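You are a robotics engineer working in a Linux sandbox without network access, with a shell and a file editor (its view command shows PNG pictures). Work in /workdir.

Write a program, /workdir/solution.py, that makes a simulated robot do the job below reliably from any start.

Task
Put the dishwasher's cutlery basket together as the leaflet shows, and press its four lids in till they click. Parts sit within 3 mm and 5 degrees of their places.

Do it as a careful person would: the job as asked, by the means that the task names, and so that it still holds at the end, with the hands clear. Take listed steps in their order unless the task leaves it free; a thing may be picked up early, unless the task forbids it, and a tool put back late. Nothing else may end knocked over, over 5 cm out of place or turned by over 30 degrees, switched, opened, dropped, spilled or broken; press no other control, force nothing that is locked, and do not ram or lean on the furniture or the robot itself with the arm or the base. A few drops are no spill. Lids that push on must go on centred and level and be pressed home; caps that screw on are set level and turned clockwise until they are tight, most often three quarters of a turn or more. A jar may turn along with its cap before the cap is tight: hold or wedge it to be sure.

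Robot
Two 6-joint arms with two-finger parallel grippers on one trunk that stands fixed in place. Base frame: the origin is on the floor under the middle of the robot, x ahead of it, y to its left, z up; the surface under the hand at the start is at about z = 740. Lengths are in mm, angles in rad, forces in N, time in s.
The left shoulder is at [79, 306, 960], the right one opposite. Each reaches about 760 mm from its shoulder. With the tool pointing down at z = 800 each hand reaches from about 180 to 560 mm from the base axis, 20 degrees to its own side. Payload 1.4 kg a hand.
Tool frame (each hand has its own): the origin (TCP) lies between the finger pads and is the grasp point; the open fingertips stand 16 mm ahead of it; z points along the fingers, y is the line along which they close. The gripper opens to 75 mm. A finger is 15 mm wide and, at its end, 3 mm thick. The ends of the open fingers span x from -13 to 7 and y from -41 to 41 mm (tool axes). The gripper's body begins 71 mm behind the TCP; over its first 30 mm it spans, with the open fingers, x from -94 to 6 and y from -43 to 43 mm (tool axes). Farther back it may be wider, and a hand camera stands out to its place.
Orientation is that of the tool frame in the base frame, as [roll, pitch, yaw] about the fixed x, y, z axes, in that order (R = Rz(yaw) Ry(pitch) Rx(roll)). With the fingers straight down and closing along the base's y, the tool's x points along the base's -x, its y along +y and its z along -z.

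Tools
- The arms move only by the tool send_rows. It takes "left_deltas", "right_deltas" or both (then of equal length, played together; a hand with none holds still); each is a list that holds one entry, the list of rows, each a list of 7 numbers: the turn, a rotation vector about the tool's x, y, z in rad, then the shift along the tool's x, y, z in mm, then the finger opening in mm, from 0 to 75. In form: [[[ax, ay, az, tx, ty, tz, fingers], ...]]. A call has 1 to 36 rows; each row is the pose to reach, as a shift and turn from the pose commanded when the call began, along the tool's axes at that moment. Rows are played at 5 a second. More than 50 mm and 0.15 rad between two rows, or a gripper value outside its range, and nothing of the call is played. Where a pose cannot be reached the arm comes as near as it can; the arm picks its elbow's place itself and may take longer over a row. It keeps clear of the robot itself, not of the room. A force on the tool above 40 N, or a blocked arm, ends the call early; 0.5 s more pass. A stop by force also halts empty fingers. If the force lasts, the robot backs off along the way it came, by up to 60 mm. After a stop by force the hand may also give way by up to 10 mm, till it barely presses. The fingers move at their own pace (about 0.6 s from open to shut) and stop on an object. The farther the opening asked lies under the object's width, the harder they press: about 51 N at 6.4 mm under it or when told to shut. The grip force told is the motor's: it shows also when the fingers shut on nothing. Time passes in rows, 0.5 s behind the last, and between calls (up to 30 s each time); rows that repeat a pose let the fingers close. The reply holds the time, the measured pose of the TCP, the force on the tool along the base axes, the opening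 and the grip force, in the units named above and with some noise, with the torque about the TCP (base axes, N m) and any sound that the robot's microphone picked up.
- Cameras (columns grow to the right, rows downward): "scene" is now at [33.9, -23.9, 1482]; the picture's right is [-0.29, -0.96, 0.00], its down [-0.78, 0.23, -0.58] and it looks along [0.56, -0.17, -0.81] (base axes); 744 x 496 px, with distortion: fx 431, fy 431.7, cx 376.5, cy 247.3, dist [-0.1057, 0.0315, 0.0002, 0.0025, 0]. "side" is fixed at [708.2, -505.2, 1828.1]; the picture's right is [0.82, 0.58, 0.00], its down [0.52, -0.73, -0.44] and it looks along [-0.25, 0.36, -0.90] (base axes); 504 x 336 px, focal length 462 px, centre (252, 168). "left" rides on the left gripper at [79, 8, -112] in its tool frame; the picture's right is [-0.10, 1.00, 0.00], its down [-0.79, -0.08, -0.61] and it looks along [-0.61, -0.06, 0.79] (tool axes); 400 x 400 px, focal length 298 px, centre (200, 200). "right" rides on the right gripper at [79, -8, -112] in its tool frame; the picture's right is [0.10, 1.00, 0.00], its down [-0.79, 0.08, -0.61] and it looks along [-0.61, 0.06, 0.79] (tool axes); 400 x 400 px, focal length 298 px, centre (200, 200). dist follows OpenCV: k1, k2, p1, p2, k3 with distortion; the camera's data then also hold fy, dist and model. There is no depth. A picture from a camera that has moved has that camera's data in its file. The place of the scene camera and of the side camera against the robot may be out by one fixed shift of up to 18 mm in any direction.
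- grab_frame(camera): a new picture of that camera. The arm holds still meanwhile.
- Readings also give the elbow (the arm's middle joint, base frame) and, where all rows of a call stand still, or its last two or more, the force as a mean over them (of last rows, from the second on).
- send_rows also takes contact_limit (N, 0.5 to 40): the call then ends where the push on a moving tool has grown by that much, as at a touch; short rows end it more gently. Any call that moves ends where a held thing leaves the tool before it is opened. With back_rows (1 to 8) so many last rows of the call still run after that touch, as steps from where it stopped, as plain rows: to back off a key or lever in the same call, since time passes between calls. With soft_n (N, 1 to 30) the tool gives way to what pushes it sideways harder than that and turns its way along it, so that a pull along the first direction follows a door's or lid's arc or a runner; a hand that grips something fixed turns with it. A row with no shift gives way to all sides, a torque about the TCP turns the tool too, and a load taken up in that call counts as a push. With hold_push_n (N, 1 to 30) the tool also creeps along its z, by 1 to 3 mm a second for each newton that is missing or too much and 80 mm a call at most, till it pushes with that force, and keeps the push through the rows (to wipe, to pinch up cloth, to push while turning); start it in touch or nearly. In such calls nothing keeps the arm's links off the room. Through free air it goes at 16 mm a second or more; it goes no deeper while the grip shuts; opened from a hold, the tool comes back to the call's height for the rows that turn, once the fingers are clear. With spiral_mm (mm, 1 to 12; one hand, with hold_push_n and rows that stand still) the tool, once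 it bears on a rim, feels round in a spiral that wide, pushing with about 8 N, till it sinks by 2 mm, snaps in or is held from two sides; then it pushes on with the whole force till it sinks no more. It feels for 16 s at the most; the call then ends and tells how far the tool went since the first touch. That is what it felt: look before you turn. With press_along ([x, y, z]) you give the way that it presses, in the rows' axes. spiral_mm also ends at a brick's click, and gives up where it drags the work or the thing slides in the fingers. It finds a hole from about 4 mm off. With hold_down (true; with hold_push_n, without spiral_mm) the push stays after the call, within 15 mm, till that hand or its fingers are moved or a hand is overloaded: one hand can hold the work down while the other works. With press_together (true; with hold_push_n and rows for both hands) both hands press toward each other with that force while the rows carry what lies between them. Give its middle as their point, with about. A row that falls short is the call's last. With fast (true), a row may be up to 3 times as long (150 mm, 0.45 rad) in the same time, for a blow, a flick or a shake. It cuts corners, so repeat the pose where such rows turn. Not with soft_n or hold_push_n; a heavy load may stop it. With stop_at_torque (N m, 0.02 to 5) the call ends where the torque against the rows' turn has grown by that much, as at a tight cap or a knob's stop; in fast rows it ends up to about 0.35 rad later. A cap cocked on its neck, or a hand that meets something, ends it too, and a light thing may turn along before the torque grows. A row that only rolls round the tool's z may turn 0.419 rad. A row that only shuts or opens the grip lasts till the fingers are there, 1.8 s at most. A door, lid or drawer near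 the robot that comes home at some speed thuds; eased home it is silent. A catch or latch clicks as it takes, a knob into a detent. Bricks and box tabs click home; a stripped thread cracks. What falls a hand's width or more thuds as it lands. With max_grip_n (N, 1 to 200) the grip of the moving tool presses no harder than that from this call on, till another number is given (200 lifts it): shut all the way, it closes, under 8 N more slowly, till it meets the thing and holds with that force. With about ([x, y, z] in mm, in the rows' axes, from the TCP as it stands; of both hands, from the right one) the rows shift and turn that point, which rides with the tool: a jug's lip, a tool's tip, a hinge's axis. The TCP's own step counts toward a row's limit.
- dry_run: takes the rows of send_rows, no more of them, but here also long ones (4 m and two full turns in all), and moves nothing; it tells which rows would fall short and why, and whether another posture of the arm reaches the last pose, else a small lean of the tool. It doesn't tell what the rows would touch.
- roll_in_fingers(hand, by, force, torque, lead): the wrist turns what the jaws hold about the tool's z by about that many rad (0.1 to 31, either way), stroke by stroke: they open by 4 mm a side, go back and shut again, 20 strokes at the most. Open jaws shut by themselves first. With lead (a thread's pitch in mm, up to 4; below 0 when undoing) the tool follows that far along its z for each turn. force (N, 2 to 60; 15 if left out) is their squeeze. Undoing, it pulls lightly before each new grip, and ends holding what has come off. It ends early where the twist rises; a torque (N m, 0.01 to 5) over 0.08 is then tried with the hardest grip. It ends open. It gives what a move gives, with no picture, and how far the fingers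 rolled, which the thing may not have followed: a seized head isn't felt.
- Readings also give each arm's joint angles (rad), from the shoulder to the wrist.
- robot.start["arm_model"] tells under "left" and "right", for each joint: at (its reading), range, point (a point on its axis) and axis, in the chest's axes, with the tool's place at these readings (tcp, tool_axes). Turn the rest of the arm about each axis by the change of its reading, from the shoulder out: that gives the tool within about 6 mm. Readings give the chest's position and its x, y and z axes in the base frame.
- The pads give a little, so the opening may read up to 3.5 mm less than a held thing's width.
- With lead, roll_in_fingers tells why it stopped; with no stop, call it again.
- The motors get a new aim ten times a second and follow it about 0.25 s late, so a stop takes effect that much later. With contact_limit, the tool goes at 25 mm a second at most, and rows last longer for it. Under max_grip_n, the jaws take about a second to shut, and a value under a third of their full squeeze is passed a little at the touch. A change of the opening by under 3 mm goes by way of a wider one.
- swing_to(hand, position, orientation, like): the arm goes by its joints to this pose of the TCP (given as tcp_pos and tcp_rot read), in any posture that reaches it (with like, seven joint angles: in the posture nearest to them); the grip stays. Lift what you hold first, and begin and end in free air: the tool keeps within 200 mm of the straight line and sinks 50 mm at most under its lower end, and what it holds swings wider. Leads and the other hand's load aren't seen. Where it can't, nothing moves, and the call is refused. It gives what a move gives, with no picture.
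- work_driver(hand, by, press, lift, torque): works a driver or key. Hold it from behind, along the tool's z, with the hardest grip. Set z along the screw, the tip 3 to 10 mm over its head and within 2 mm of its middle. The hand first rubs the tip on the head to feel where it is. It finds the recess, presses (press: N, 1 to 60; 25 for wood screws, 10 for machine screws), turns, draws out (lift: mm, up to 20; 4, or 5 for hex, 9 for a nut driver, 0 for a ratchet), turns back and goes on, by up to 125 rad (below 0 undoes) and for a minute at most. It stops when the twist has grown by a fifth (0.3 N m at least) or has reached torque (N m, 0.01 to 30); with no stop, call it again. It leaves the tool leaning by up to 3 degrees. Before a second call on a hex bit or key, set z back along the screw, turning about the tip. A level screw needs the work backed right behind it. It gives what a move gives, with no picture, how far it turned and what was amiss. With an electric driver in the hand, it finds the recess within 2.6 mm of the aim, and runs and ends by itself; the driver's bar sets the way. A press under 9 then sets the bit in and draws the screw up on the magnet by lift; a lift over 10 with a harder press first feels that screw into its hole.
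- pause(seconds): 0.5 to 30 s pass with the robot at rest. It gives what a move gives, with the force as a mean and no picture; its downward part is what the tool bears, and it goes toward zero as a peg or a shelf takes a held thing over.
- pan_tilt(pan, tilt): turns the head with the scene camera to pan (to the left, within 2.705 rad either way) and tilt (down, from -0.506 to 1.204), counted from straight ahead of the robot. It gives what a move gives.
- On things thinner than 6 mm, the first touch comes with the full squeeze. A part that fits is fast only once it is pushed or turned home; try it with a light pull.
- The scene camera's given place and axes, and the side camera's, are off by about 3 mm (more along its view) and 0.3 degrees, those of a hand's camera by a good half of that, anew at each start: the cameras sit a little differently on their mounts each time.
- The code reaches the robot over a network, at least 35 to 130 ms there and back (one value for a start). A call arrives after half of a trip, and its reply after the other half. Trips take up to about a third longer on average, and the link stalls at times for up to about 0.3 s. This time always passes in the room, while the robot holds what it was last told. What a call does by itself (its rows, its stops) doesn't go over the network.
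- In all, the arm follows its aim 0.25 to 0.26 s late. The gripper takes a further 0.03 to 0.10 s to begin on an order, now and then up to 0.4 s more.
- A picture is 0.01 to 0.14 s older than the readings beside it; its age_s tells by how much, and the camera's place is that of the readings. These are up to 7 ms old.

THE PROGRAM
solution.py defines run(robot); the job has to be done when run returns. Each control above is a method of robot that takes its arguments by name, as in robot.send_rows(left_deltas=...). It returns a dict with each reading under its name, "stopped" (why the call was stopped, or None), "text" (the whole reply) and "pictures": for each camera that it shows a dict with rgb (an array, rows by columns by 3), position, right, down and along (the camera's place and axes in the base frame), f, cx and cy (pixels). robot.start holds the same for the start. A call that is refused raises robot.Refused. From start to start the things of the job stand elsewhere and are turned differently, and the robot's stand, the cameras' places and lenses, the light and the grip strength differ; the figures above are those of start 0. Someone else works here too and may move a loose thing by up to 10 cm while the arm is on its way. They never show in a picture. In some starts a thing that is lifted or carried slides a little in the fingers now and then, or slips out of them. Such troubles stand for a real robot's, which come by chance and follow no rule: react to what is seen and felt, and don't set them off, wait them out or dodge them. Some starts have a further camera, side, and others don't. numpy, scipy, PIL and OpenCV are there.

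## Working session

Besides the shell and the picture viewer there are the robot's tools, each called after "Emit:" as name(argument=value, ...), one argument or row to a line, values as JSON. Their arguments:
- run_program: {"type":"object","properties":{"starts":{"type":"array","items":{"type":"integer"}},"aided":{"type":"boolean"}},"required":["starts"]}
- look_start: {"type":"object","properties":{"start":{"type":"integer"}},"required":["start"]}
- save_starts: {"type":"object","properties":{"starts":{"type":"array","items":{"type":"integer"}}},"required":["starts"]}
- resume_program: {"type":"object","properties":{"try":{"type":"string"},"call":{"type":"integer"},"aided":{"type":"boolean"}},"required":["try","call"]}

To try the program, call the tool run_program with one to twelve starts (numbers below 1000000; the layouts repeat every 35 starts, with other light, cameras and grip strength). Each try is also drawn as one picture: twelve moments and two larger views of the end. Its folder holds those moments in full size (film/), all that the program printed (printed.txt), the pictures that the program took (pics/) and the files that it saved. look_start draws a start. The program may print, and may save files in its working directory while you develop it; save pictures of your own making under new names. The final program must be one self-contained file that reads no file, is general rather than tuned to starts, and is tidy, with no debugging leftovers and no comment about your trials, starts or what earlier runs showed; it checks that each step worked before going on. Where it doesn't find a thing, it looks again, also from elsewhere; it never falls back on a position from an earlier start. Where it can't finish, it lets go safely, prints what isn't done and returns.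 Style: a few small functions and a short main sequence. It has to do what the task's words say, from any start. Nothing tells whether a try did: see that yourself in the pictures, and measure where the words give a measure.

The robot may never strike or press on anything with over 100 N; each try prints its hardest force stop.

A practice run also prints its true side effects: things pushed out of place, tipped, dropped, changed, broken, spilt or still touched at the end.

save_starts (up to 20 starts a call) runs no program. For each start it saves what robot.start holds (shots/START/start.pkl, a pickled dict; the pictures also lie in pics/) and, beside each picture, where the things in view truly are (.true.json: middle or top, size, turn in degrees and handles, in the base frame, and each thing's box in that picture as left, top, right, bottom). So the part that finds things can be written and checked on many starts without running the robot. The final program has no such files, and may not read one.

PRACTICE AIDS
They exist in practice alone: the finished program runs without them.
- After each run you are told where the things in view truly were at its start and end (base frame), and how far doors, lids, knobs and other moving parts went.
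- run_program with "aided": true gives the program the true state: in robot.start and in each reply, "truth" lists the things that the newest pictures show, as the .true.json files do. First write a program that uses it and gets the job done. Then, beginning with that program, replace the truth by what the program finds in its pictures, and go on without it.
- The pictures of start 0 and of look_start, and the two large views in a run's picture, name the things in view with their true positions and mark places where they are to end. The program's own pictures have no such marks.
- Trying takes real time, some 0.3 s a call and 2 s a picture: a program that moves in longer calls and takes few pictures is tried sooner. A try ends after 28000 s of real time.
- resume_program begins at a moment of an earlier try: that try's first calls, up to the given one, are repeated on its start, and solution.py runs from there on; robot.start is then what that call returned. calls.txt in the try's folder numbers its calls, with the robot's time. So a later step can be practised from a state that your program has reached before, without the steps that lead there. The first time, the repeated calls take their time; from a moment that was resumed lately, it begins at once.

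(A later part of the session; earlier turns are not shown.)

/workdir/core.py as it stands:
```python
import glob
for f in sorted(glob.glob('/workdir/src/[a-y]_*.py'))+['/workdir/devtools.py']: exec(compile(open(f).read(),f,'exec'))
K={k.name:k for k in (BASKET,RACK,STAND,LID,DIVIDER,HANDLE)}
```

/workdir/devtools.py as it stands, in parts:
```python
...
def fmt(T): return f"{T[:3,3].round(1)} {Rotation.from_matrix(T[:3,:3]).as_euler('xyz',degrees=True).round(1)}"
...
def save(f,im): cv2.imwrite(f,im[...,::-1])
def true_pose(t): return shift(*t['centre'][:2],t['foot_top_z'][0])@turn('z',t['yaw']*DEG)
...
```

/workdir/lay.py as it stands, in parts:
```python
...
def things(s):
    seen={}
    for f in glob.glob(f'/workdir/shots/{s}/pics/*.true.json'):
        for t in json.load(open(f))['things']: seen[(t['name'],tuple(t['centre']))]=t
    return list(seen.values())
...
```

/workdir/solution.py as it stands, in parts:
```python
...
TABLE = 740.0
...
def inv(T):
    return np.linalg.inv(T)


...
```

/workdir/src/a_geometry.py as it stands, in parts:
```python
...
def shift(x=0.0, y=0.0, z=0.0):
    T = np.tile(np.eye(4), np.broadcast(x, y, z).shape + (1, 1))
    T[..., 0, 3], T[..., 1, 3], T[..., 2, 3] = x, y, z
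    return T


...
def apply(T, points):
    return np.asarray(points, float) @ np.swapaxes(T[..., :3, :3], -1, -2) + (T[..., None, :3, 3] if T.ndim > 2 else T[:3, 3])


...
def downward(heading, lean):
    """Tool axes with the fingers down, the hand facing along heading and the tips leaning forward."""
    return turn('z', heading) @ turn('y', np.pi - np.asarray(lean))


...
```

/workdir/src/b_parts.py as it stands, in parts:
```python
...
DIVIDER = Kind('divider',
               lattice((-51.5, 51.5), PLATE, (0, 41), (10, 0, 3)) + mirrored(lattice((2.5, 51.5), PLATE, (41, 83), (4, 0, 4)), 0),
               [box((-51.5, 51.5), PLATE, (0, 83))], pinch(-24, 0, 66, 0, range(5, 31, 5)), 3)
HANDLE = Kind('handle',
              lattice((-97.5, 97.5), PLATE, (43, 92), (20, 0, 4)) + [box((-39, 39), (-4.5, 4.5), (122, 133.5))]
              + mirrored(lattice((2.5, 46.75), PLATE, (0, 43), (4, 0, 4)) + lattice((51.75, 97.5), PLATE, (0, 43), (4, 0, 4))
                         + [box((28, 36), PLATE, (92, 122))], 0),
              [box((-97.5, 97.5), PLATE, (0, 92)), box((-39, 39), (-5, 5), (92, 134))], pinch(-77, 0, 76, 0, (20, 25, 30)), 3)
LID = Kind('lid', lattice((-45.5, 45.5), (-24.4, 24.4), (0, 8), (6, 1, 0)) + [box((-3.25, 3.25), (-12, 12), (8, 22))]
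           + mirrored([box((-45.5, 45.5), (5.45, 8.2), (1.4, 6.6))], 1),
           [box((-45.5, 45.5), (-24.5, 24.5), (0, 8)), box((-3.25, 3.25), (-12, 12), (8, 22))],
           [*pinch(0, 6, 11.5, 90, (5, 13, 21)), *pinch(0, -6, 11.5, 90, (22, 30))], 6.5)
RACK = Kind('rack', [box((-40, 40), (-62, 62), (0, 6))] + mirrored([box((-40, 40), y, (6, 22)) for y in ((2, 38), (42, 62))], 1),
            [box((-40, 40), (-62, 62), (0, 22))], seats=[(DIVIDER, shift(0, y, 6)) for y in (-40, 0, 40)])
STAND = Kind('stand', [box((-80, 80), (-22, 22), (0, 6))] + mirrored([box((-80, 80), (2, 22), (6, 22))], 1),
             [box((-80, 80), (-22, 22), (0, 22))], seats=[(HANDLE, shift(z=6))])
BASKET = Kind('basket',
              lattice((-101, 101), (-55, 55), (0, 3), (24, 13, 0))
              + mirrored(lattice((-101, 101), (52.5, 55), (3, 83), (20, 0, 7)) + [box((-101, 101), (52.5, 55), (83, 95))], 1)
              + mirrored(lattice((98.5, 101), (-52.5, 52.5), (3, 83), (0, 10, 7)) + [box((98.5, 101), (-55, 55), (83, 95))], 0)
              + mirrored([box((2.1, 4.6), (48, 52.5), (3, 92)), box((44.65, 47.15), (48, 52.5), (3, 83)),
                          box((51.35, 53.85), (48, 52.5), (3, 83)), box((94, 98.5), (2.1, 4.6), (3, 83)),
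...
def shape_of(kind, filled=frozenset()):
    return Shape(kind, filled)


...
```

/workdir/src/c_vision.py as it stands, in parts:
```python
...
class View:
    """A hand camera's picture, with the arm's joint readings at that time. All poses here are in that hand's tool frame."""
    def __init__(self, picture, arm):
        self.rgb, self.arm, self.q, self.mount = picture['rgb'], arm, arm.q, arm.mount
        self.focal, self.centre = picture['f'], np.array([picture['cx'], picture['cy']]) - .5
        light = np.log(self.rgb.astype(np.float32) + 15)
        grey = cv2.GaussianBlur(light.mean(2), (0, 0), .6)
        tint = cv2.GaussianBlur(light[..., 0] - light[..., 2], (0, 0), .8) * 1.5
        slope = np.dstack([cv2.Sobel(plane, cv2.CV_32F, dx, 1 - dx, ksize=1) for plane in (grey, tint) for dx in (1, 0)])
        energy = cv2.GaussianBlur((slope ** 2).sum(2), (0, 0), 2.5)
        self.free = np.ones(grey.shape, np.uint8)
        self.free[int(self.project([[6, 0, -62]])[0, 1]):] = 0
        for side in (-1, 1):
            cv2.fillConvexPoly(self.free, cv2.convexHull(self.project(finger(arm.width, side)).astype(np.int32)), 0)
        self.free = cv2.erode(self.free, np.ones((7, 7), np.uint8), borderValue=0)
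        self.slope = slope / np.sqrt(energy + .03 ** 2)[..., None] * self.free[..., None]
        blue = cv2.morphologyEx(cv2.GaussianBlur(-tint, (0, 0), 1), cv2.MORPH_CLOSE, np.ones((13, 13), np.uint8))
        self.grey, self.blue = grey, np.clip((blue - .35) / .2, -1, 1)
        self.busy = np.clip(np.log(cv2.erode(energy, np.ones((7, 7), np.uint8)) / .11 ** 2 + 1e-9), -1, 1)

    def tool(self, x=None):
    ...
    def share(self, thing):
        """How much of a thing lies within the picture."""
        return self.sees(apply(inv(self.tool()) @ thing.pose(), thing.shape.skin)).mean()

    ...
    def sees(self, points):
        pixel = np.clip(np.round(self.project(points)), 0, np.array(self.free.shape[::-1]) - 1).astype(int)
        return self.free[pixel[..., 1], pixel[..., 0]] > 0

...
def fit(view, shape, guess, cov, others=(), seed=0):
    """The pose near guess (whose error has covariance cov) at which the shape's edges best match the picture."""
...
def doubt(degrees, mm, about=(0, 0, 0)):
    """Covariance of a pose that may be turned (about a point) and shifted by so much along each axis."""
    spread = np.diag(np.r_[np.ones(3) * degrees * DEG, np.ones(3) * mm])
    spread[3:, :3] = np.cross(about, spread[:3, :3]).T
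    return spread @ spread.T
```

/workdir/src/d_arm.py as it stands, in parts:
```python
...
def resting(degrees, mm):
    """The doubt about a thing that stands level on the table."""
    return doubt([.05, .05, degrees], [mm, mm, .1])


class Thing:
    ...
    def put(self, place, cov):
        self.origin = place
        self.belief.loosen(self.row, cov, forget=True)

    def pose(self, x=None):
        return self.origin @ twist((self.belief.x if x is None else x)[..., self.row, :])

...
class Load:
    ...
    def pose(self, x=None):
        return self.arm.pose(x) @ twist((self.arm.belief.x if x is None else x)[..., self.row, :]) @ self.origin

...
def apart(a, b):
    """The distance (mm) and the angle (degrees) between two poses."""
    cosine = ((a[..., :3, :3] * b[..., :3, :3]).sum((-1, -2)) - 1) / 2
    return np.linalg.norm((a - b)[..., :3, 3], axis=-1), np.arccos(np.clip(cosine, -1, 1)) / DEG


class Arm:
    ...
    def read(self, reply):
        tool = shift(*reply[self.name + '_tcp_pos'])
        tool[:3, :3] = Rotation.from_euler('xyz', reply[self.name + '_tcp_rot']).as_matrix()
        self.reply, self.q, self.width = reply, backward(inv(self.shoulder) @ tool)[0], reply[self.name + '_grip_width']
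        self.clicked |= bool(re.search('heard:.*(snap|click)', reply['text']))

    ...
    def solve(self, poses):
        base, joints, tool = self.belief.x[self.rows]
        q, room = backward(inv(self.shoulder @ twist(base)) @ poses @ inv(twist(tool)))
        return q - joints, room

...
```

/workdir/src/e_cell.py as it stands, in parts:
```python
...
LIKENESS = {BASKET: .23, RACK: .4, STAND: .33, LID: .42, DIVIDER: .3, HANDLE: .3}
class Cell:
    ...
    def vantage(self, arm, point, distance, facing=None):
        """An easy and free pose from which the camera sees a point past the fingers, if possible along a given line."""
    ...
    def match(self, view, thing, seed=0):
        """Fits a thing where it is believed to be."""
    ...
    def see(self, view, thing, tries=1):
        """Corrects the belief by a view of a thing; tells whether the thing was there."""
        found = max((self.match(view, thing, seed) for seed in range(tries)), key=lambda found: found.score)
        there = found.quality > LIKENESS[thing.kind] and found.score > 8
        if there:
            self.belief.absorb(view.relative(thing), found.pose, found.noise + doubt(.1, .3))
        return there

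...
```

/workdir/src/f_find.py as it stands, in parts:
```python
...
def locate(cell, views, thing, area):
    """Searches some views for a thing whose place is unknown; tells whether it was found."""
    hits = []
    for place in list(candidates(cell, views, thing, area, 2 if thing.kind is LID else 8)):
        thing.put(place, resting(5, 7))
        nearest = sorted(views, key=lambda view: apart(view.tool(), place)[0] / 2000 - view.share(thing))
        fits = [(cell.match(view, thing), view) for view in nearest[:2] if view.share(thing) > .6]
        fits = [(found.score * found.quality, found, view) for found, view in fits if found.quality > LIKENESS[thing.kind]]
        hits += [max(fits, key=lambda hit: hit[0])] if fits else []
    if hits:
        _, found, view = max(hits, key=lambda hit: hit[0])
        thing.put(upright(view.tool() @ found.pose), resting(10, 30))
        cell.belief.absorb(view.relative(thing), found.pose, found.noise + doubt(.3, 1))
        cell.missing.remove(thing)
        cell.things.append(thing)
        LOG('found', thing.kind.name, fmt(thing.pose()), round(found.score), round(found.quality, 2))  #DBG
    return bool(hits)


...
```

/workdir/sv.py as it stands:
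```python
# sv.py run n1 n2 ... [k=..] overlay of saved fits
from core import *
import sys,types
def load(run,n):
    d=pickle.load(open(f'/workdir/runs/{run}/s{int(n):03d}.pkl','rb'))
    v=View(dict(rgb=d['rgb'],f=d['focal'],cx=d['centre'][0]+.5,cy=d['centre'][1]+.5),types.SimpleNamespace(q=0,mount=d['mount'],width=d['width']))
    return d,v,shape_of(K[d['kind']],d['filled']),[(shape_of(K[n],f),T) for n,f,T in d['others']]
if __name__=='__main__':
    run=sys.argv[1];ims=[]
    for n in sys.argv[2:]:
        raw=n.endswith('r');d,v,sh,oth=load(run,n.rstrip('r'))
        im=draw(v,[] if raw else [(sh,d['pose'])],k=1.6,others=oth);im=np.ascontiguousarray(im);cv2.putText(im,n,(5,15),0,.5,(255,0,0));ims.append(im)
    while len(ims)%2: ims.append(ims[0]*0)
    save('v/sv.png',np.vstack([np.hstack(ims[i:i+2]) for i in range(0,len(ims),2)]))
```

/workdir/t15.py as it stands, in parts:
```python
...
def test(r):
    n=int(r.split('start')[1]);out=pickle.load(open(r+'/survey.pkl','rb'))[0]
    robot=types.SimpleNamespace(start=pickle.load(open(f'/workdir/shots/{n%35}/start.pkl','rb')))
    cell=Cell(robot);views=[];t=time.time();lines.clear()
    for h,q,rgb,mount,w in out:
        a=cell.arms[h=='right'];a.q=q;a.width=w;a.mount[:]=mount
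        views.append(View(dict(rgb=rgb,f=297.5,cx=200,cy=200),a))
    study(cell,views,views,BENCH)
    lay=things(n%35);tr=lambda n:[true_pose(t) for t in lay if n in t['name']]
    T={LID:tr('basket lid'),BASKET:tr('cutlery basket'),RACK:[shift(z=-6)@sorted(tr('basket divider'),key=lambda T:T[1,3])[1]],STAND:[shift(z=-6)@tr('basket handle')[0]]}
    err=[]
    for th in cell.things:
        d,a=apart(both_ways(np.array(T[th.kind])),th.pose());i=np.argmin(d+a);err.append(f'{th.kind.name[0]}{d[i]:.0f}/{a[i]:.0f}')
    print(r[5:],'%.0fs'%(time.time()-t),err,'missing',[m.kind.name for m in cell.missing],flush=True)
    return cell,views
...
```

```bash
cd /workdir && cat > t16.py <<'E'
from t15 import *
for r in sys.argv[1:]:
    cell,views=test('runs/'+r);n=int(r.split('start')[1])
    lay=things(n%35)
    for th in cell.missing[:1]:
        for t in lay:
            if ('cutlery basket' if th.kind is BASKET else 'basket lid') in t['name'] and min(apart(true_pose(t),k.pose())[0] for k in cell.things)>30:
                th.put(true_pose(t),resting(2,8));print(fmt(th.pose()),[(round(v.share(th),2),round(cell.match(v,th).quality,2)) for v in views])
    if cell.missing[0].kind is BASKET: print([l for l in lines if 'cand basket' in l])
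E
python3 t16.py 019_start0 019_start17 019_start24 019_start26 | sed 's/np.float[0-9]*//g'
```

```text
019_start0 15s ['l3/0', 'l4/0', 'l4/1', 'l4/1', 'r2/0', 's4/1'] missing ['basket']
[ 560. -107.  740.] [  0.   0. -95.] [((0.55), (0.29)), ((0.9), (0.19)), ((0.78), (0.25)), ((0.03), (0.38)), ((0.65), (0.18)), ((0.8), (0.17))]
['cand basket 546.0 -108.0 84 0.75', 'cand basket 590.0 -156.0 174 0.58', 'cand basket 546.0 32.0 96 0.5', 'cand basket 606.0 -264.0 0 0.49', 'cand basket 554.0 -40.0 84 0.45', 'cand basket 550.0 -4.0 96 0.43', 'cand basket 598.0 -64.0 0 0.42', 'cand basket 594.0 -108.0 174 0.41']
019_start17 12s ['l3/1', 'l6/0', 'b7/1', 'r9/1', 's6/1'] missing ['lid', 'lid']
[262. 243. 740.] [  0.   0. 107.] [((0.17), (0.22)), ((0.0), 0.0), ((0.0), 0.0), ((0.32), (0.77)), ((0.0), 0.0), ((0.0), 0.0)]
[356. 274. 740.] [  0.   0. -79.] [((0.93), (0.37)), ((0.0), 0.0), ((0.0), 0.0), ((0.92), (0.67)), ((0.0), 0.0), ((0.0), 0.0)]
019_start24 7s ['l5/0', 'l5/0', 'l5/1', 'b4/1', 'r4/0', 's6/1'] missing ['lid']
[ 399. -173.  740.] [   0.    0. -105.] [((1.0), (0.41)), ((0.8), (0.6)), ((0.0), 0.0), ((1.0), (0.38)), ((0.0), 0.0), ((0.82), (0.46))]
019_start26 14s ['l10/0', 'l9/0', 'l9/0', 'b9/0', 'r8/0', 's10/0'] missing ['lid']
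[299. 267. 740.] [  0.   0. 141.] [((0.31), (0.44)), ((0.0), 0.0), ((0.0), 0.0), ((0.7), (0.69)), ((0.0), 0.0), ((0.0), 0.0)]
```

```bash
cd /workdir && cat > t16.py <<'E'
from t15 import *
ims=[]
for r,i in(('019_start17',3),('019_start24',1),('019_start26',3),('019_start24',0)):
    out=pickle.load(open(f'runs/{r}/survey.pkl','rb'))[0];o=out[i]
    v=View(dict(rgb=o[2],f=297.5,cx=200,cy=200),types.SimpleNamespace(q=0,mount=o[3],width=o[4]))
    ims.append(np.vstack([o[2][:260],np.dstack([((v.blue*v.free+1)*127).astype(np.uint8)[:260]]*3)]))
    l=np.log(o[2].astype(float)+15);t=(l[...,2]-l[...,0])[:300]*1.5;print(r,np.percentile(t,[10,50,90,97,99,99.7]))
save('v/sv.png',np.hstack(ims))
E
python3 t16.py
```

```text
019_start17 [-0.87 -0.34  0.    0.62  0.88  0.94]
019_start24 [-1.23 -0.41 -0.07  0.83  0.88  0.9 ]
019_start26 [-0.71 -0.22  0.03  0.72  0.99  1.06]
019_start24 [-0.98 -0.64 -0.15  0.36  0.62  0.78]
```

View /workdir/v/sv.png

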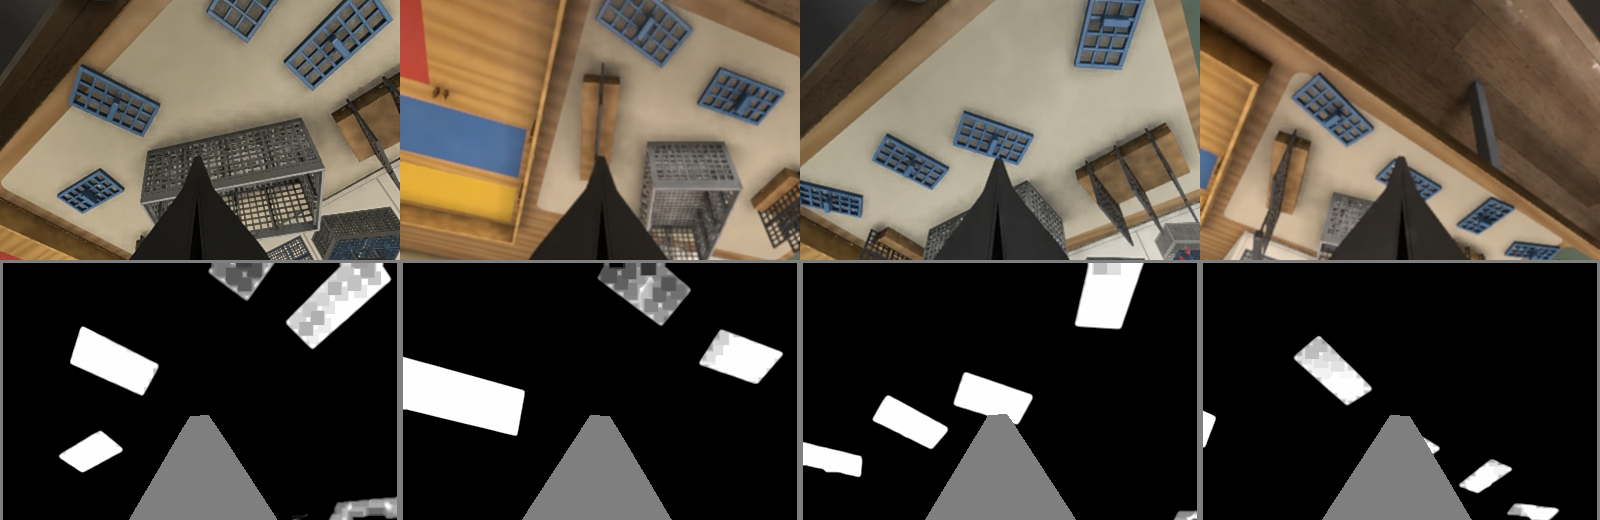

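```bash
cd /workdir && python3 - <<'E'
s=open('src/c_vision.py').read()
s=s.replace('''        self.grey, self.blue = grey, np.clip((blue - .35) / .2, -1, 1)
        self.busy = np.clip(np.log(cv2.erode(energy, np.ones((7, 7), np.uint8)) / .11 ** 2 + 1e-9), -1, 1)
''','''        self.grey, self.busy = grey, np.clip(np.log(cv2.erode(energy, np.ones((7, 7), np.uint8)) / .11 ** 2 + 1e-9), -1, 1)
        self.blue = np.minimum(np.clip((blue - .2) / .15, -1, 1), 2 * cv2.GaussianBlur(self.busy, (0, 0), 3) + 1)
''')
open('src/c_vision.py','w').write(s)
s=open('src/f_find.py').read()
s=s.replace("2 if thing.kind is LID else 8","5 if thing.kind is LID else 8").replace("if found.quality > LIKENESS[thing.kind]]","if found.quality > .7 * LIKENESS[thing.kind]]")
open('src/f_find.py','w').write(s)
s=open('src/e_cell.py').read()
s=s.replace("there = found.quality > LIKENESS[thing.kind] and found.score > 8","far = apart(view.mount, found.pose)[0] > 330\n        there = found.quality > LIKENESS[thing.kind] * (.7 if far else 1) and found.score > 8")
open('src/e_cell.py','w').write(s)
E
python3 t15.py > /tmp/t15.txt &
cat > t17.py <<'E'
from t15 import *
robot=types.SimpleNamespace(start=pickle.load(open(f'/workdir/shots/0/start.pkl','rb')))
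cell=Cell(robot)
for a in cell.arms: a.q=a.solve(shift(260,400*a.side,1000)@downward(0,0))[0];a.opening=a.width=0.
P=[]
for n in range(35):
    lay=things(n);tr=lambda n:[true_pose(t) for t in lay if n in t['name']]
    for k,f,Ts in((LID,(),tr('basket lid')),(BASKET,(),tr('cutlery basket')),(RACK,(0,1,2),[shift(z=-6)@sorted(tr('basket divider'),key=lambda T:T[1,3])[1]]),(STAND,(0,),[shift(z=-6)@tr('basket handle')[0]])):
        for T in Ts: P.append((k,apply(T,shape_of(k,frozenset(f)).skin[::3])))
C={}
for x,y,d in itertools.product(range(250,651,50),range(-50,351,50),(380,430)):
    cov=[]
    for a in cell.arms:
        T=cell.vantage(a,(x,y*a.side,TABLE),d)
        if T is None: break
        v=View(dict(rgb=np.zeros((400,400,3),np.uint8),f=297.5,cx=200,cy=200),a)
        cov.append([v.sees(apply(inv(T),p)).mean()*(np.linalg.norm(apply(inv(T@a.mount),p).mean(0))<470) for k,p in P])
    else: C[x,y,d]=np.clip((np.array(cov)-.6)/.3,0,1).sum(0)
have=np.zeros(len(P))
for i in range(6):
    k=max(C,key=lambda k:(1-np.exp(-1.5*(have+C[k]))).sum());have=have+C[k];print(k,'none',(have<.3).sum(),'under1',(have<1).sum(),'under2',(have<2).sum())
E
python3 t17.py; wait; cat /tmp/t15.txt
```

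```text
(400, 150, 380) none 85 under1 126 under2 224
(500, 0, 430) none 30 under1 67 under2 187
(350, 200, 380) none 7 under1 27 under2 139
(550, 150, 430) none 5 under1 16 under2 90
(300, 200, 380) none 0 under1 5 under2 52
(550, 250, 430) none 0 under1 4 under2 22
016_start0 15s ['l7/1', 'l7/1', 'l7/1', 'l7/0', 'b7/1', 'r4/1', 's10/1'] missing []
016_start26 15s ['l12/0', 'l14/0', 'l14/0', 'l14/1', 'b10/0', 'r12/1', 's11/0'] missing []
017_start0 11s ['l8/0', 'l8/0', 'l8/0', 'l9/0', 'b8/1', 'r1/0', 's8/0'] missing []
018_start21 13s ['l19/1', 'l22/1', 'l19/1', 'l20/1', 'b23/1', 'r27/1', 's19/1'] missing []
019_start0 14s ['l6/1', 'l6/1', 'l6/1', 'l5/0', 'b5/1', 'r3/1', 's8/1'] missing []
019_start13 15s ['l6/0', 'l7/0', 'l7/0', 'l7/0', 'b7/1', 'r11/0', 's6/0'] missing []
019_start17 11s ['l4/1', 'l6/0', 'l6/0', 'l6/0', 'b6/1', 'r9/1', 's5/1'] missing []
019_start21 13s ['l20/1', 'l22/1', 'l25/1', 'l20/2', 'b24/1', 'r28/1', 's20/1'] missing []
019_start24 8s ['l2/0', 'l4/0', 'l4/0', 'l4/0', 'b5/0', 'r5/0', 's4/1'] missing []
019_start26 16s ['l11/0', 'l13/0', 'l13/0', 'l13/0', 'b10/0', 'r11/0', 's10/0'] missing []
019_start34 9s ['l5/1', 'l8/1', 'l8/1', 'l8/1', 'b10/2', 'r12/1', 's11/2'] missing []
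019_start5 14s ['l14/0', 'l14/1', 'l14/0', 'l14/0', 'b14/0', 'r13/0', 's16/0'] missing []
```

```bash
cd /workdir && cat > t18.py <<'E'
from t13 import *
import collections
R=collections.defaultdict(list)
for r in sorted(glob.glob('runs/019_*')):
    L=open(r+'/log.txt').read().split('\n')
    for i,l in enumerate(L):
        m=re.search(r'see#(\d+) \w+ Thing basket s ([\d.]+) q ([\d.]+)',l)
        if not m or float(m[3])<.15: continue
        kind='after' if '=====' in L[i+1] or '=====' in L[i+2] and 'see' not in L[i+1] else 'helper' if 'Load' in L[i+1] and 'Load' in L[i-1] else None
        if not kind: continue
        d,v,sh,oth=load(r[5:],m[1])
        for j,(k,seat) in enumerate(BASKET.seats):
            if k is DIVIDER and len(d['filled'])>3 or k is HANDLE and not 2<len(d['filled'])<5 or k is LID and len(d['filled'])<4: continue
            g=d['pose']@seat
            if v.sees(apply(g,shape_of(k).skin)).mean()<.5: continue
            f=fit(v,shape_of(k),g,doubt(.5,[1,1,2.5]),oth+[(shape_of(BASKET,d['filled']-{j}),d['pose'])])
            R[kind,k.name,j in d['filled']].append((f.quality,f.score,(inv(g)@f.pose)[2,3]))
for k in sorted(R):
    A=np.array(R[k]);print(k,len(A),'q',np.percentile(A[:,0],[0,20,50,80,100]),'s',np.percentile(A[:,1],[0,50,100]),'z',np.percentile(A[:,2],[0,20,50,80,100]))
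E
python3 t18.py
```

```text
('after', 'divider', False) 19 q [0.01 0.03 0.05 0.06 0.08] s [0.32 1.23 2.53] z [-1.11 -0.16  0.03  0.79  2.01]
('after', 'divider', True) 32 q [0.07 0.16 0.22 0.3  0.42] s [ 0.63  3.11 11.48] z [-0.23  0.04  0.25  0.59  1.1 ]
('after', 'handle', False) 5 q [0.08 0.09 0.09 0.1  0.11] s [ 8.69 10.32 12.7 ] z [-3.77 -2.22 -1.67  1.26  2.25]
('after', 'handle', True) 5 q [0.49 0.57 0.61 0.65 0.72] s [5.99 6.93 7.74] z [-0.37 -0.27  0.02  0.17  0.54]
('after', 'lid', False) 36 q [0.06 0.08 0.12 0.2  0.32] s [ 1.4   3.97 11.07] z [-2.78 -0.28  0.48  1.65  2.74]
('after', 'lid', True) 19 q [0.43 0.56 0.61 0.71 0.82] s [ 9.47 32.69 42.35] z [0.16 0.52 1.14 1.45 1.78]
```

```bash
cd /workdir && sed -i "s/'Load' in L\[i-1\]/'Load' in L[i-2]/; s/if not kind: continue/if kind!='helper': continue/" t18.py && python3 t18.py; python3 - <<'E'
import re
for r in (5,17,34):
    t=open(f'/workdir/runs/019_start{r}/log.txt').read()
    print(r,t.count('RETRY'),len(re.findall('advance',t)),[len(re.findall('advance',p)) for p in t.split('=====')])
E
cat fk.sh
```

```text
('helper', 'divider', False) 61 q [-0.    0.04  0.06  0.08  0.13] s [-0.09  1.96  4.89] z [-5.19 -0.58  0.42  1.67  3.21]
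('helper', 'divider', True) 40 q [0.03 0.11 0.2  0.31 0.43] s [ 0.3   3.02 12.04] z [-1.59 -0.16 -0.    0.21  2.42]
('helper', 'handle', False) 5 q [0.02 0.03 0.04 0.06 0.07] s [1.51 2.8  4.79] z [-2.7  -1.38 -0.12  0.68  1.46]
5 2 87 [0, 15, 13, 12, 13, 7, 6, 7, 14]
17 0 81 [0, 13, 17, 14, 12, 7, 7, 5, 6]
34 1 76 [0, 13, 15, 11, 12, 7, 6, 6, 6]
(python3 fake.py $(seq 0 17) > /tmp/f1 2>&1 & python3 fake.py $(seq 18 34) > /tmp/f2 2>&1; wait; cat /tmp/f1 /tmp/f2 | tr -s ' ' | cut -c1-160)
```

```bash
cd /workdir && cat > t17.py <<'E'
from t15 import *
import json
robot=types.SimpleNamespace(start=pickle.load(open(f'/workdir/shots/0/start.pkl','rb')))
cell=Cell(robot)
for a in cell.arms: a.q=a.solve(shift(260,400*a.side,1000)@downward(0,0))[0];a.opening=a.width=0.
for p in [(310, 200), (400, 100), (550, 190), (520, 0),(250, 80), (400, 310), (610, 100), (470, 170)]:
    T=cell.vantage(cell.arms[0],(*p,TABLE),400);print(p,None if T is None else fmt(T))
L=[]
for f in glob.glob('shots/*/pics/*.true.json'):
    d=json.load(open(f));d=d if isinstance(d,list) else d.get('things',d)
    for t in d:
        if 'leaflet' in t['name']: L.append([*t.get('centre',t.get('middle'))[:2],t['yaw'],*t['size']])
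L=np.unique(np.array(L).round(),axis=0);print(L[:8])
E
python3 t17.py
```

```text
(310, 200) [191.5 239.3 976.7] [-180.    10.   158.2]
(400, 100) [288.8 156.7 976.7] [180.   10.  149.5]
(550, 190) [426.8 210.  976.7] [180.   10.  167.3]
(520, 0) [394.7  72.8 965. ] [-180.    15.   146.9]
(250, 80) [162.9 169.4 976.7] [-180.    10.   130.8]
(400, 310) [275.7 298.9 976.7] [-180.    10.  -178.3]
(610, 100) [471.4 142.4 965. ] [-180.   15.  160.]
(470, 170) [349.  200.5 976.7] [-180.    10.   162.4]
[[649. -30. -88. 420. 193. 265.]]
```

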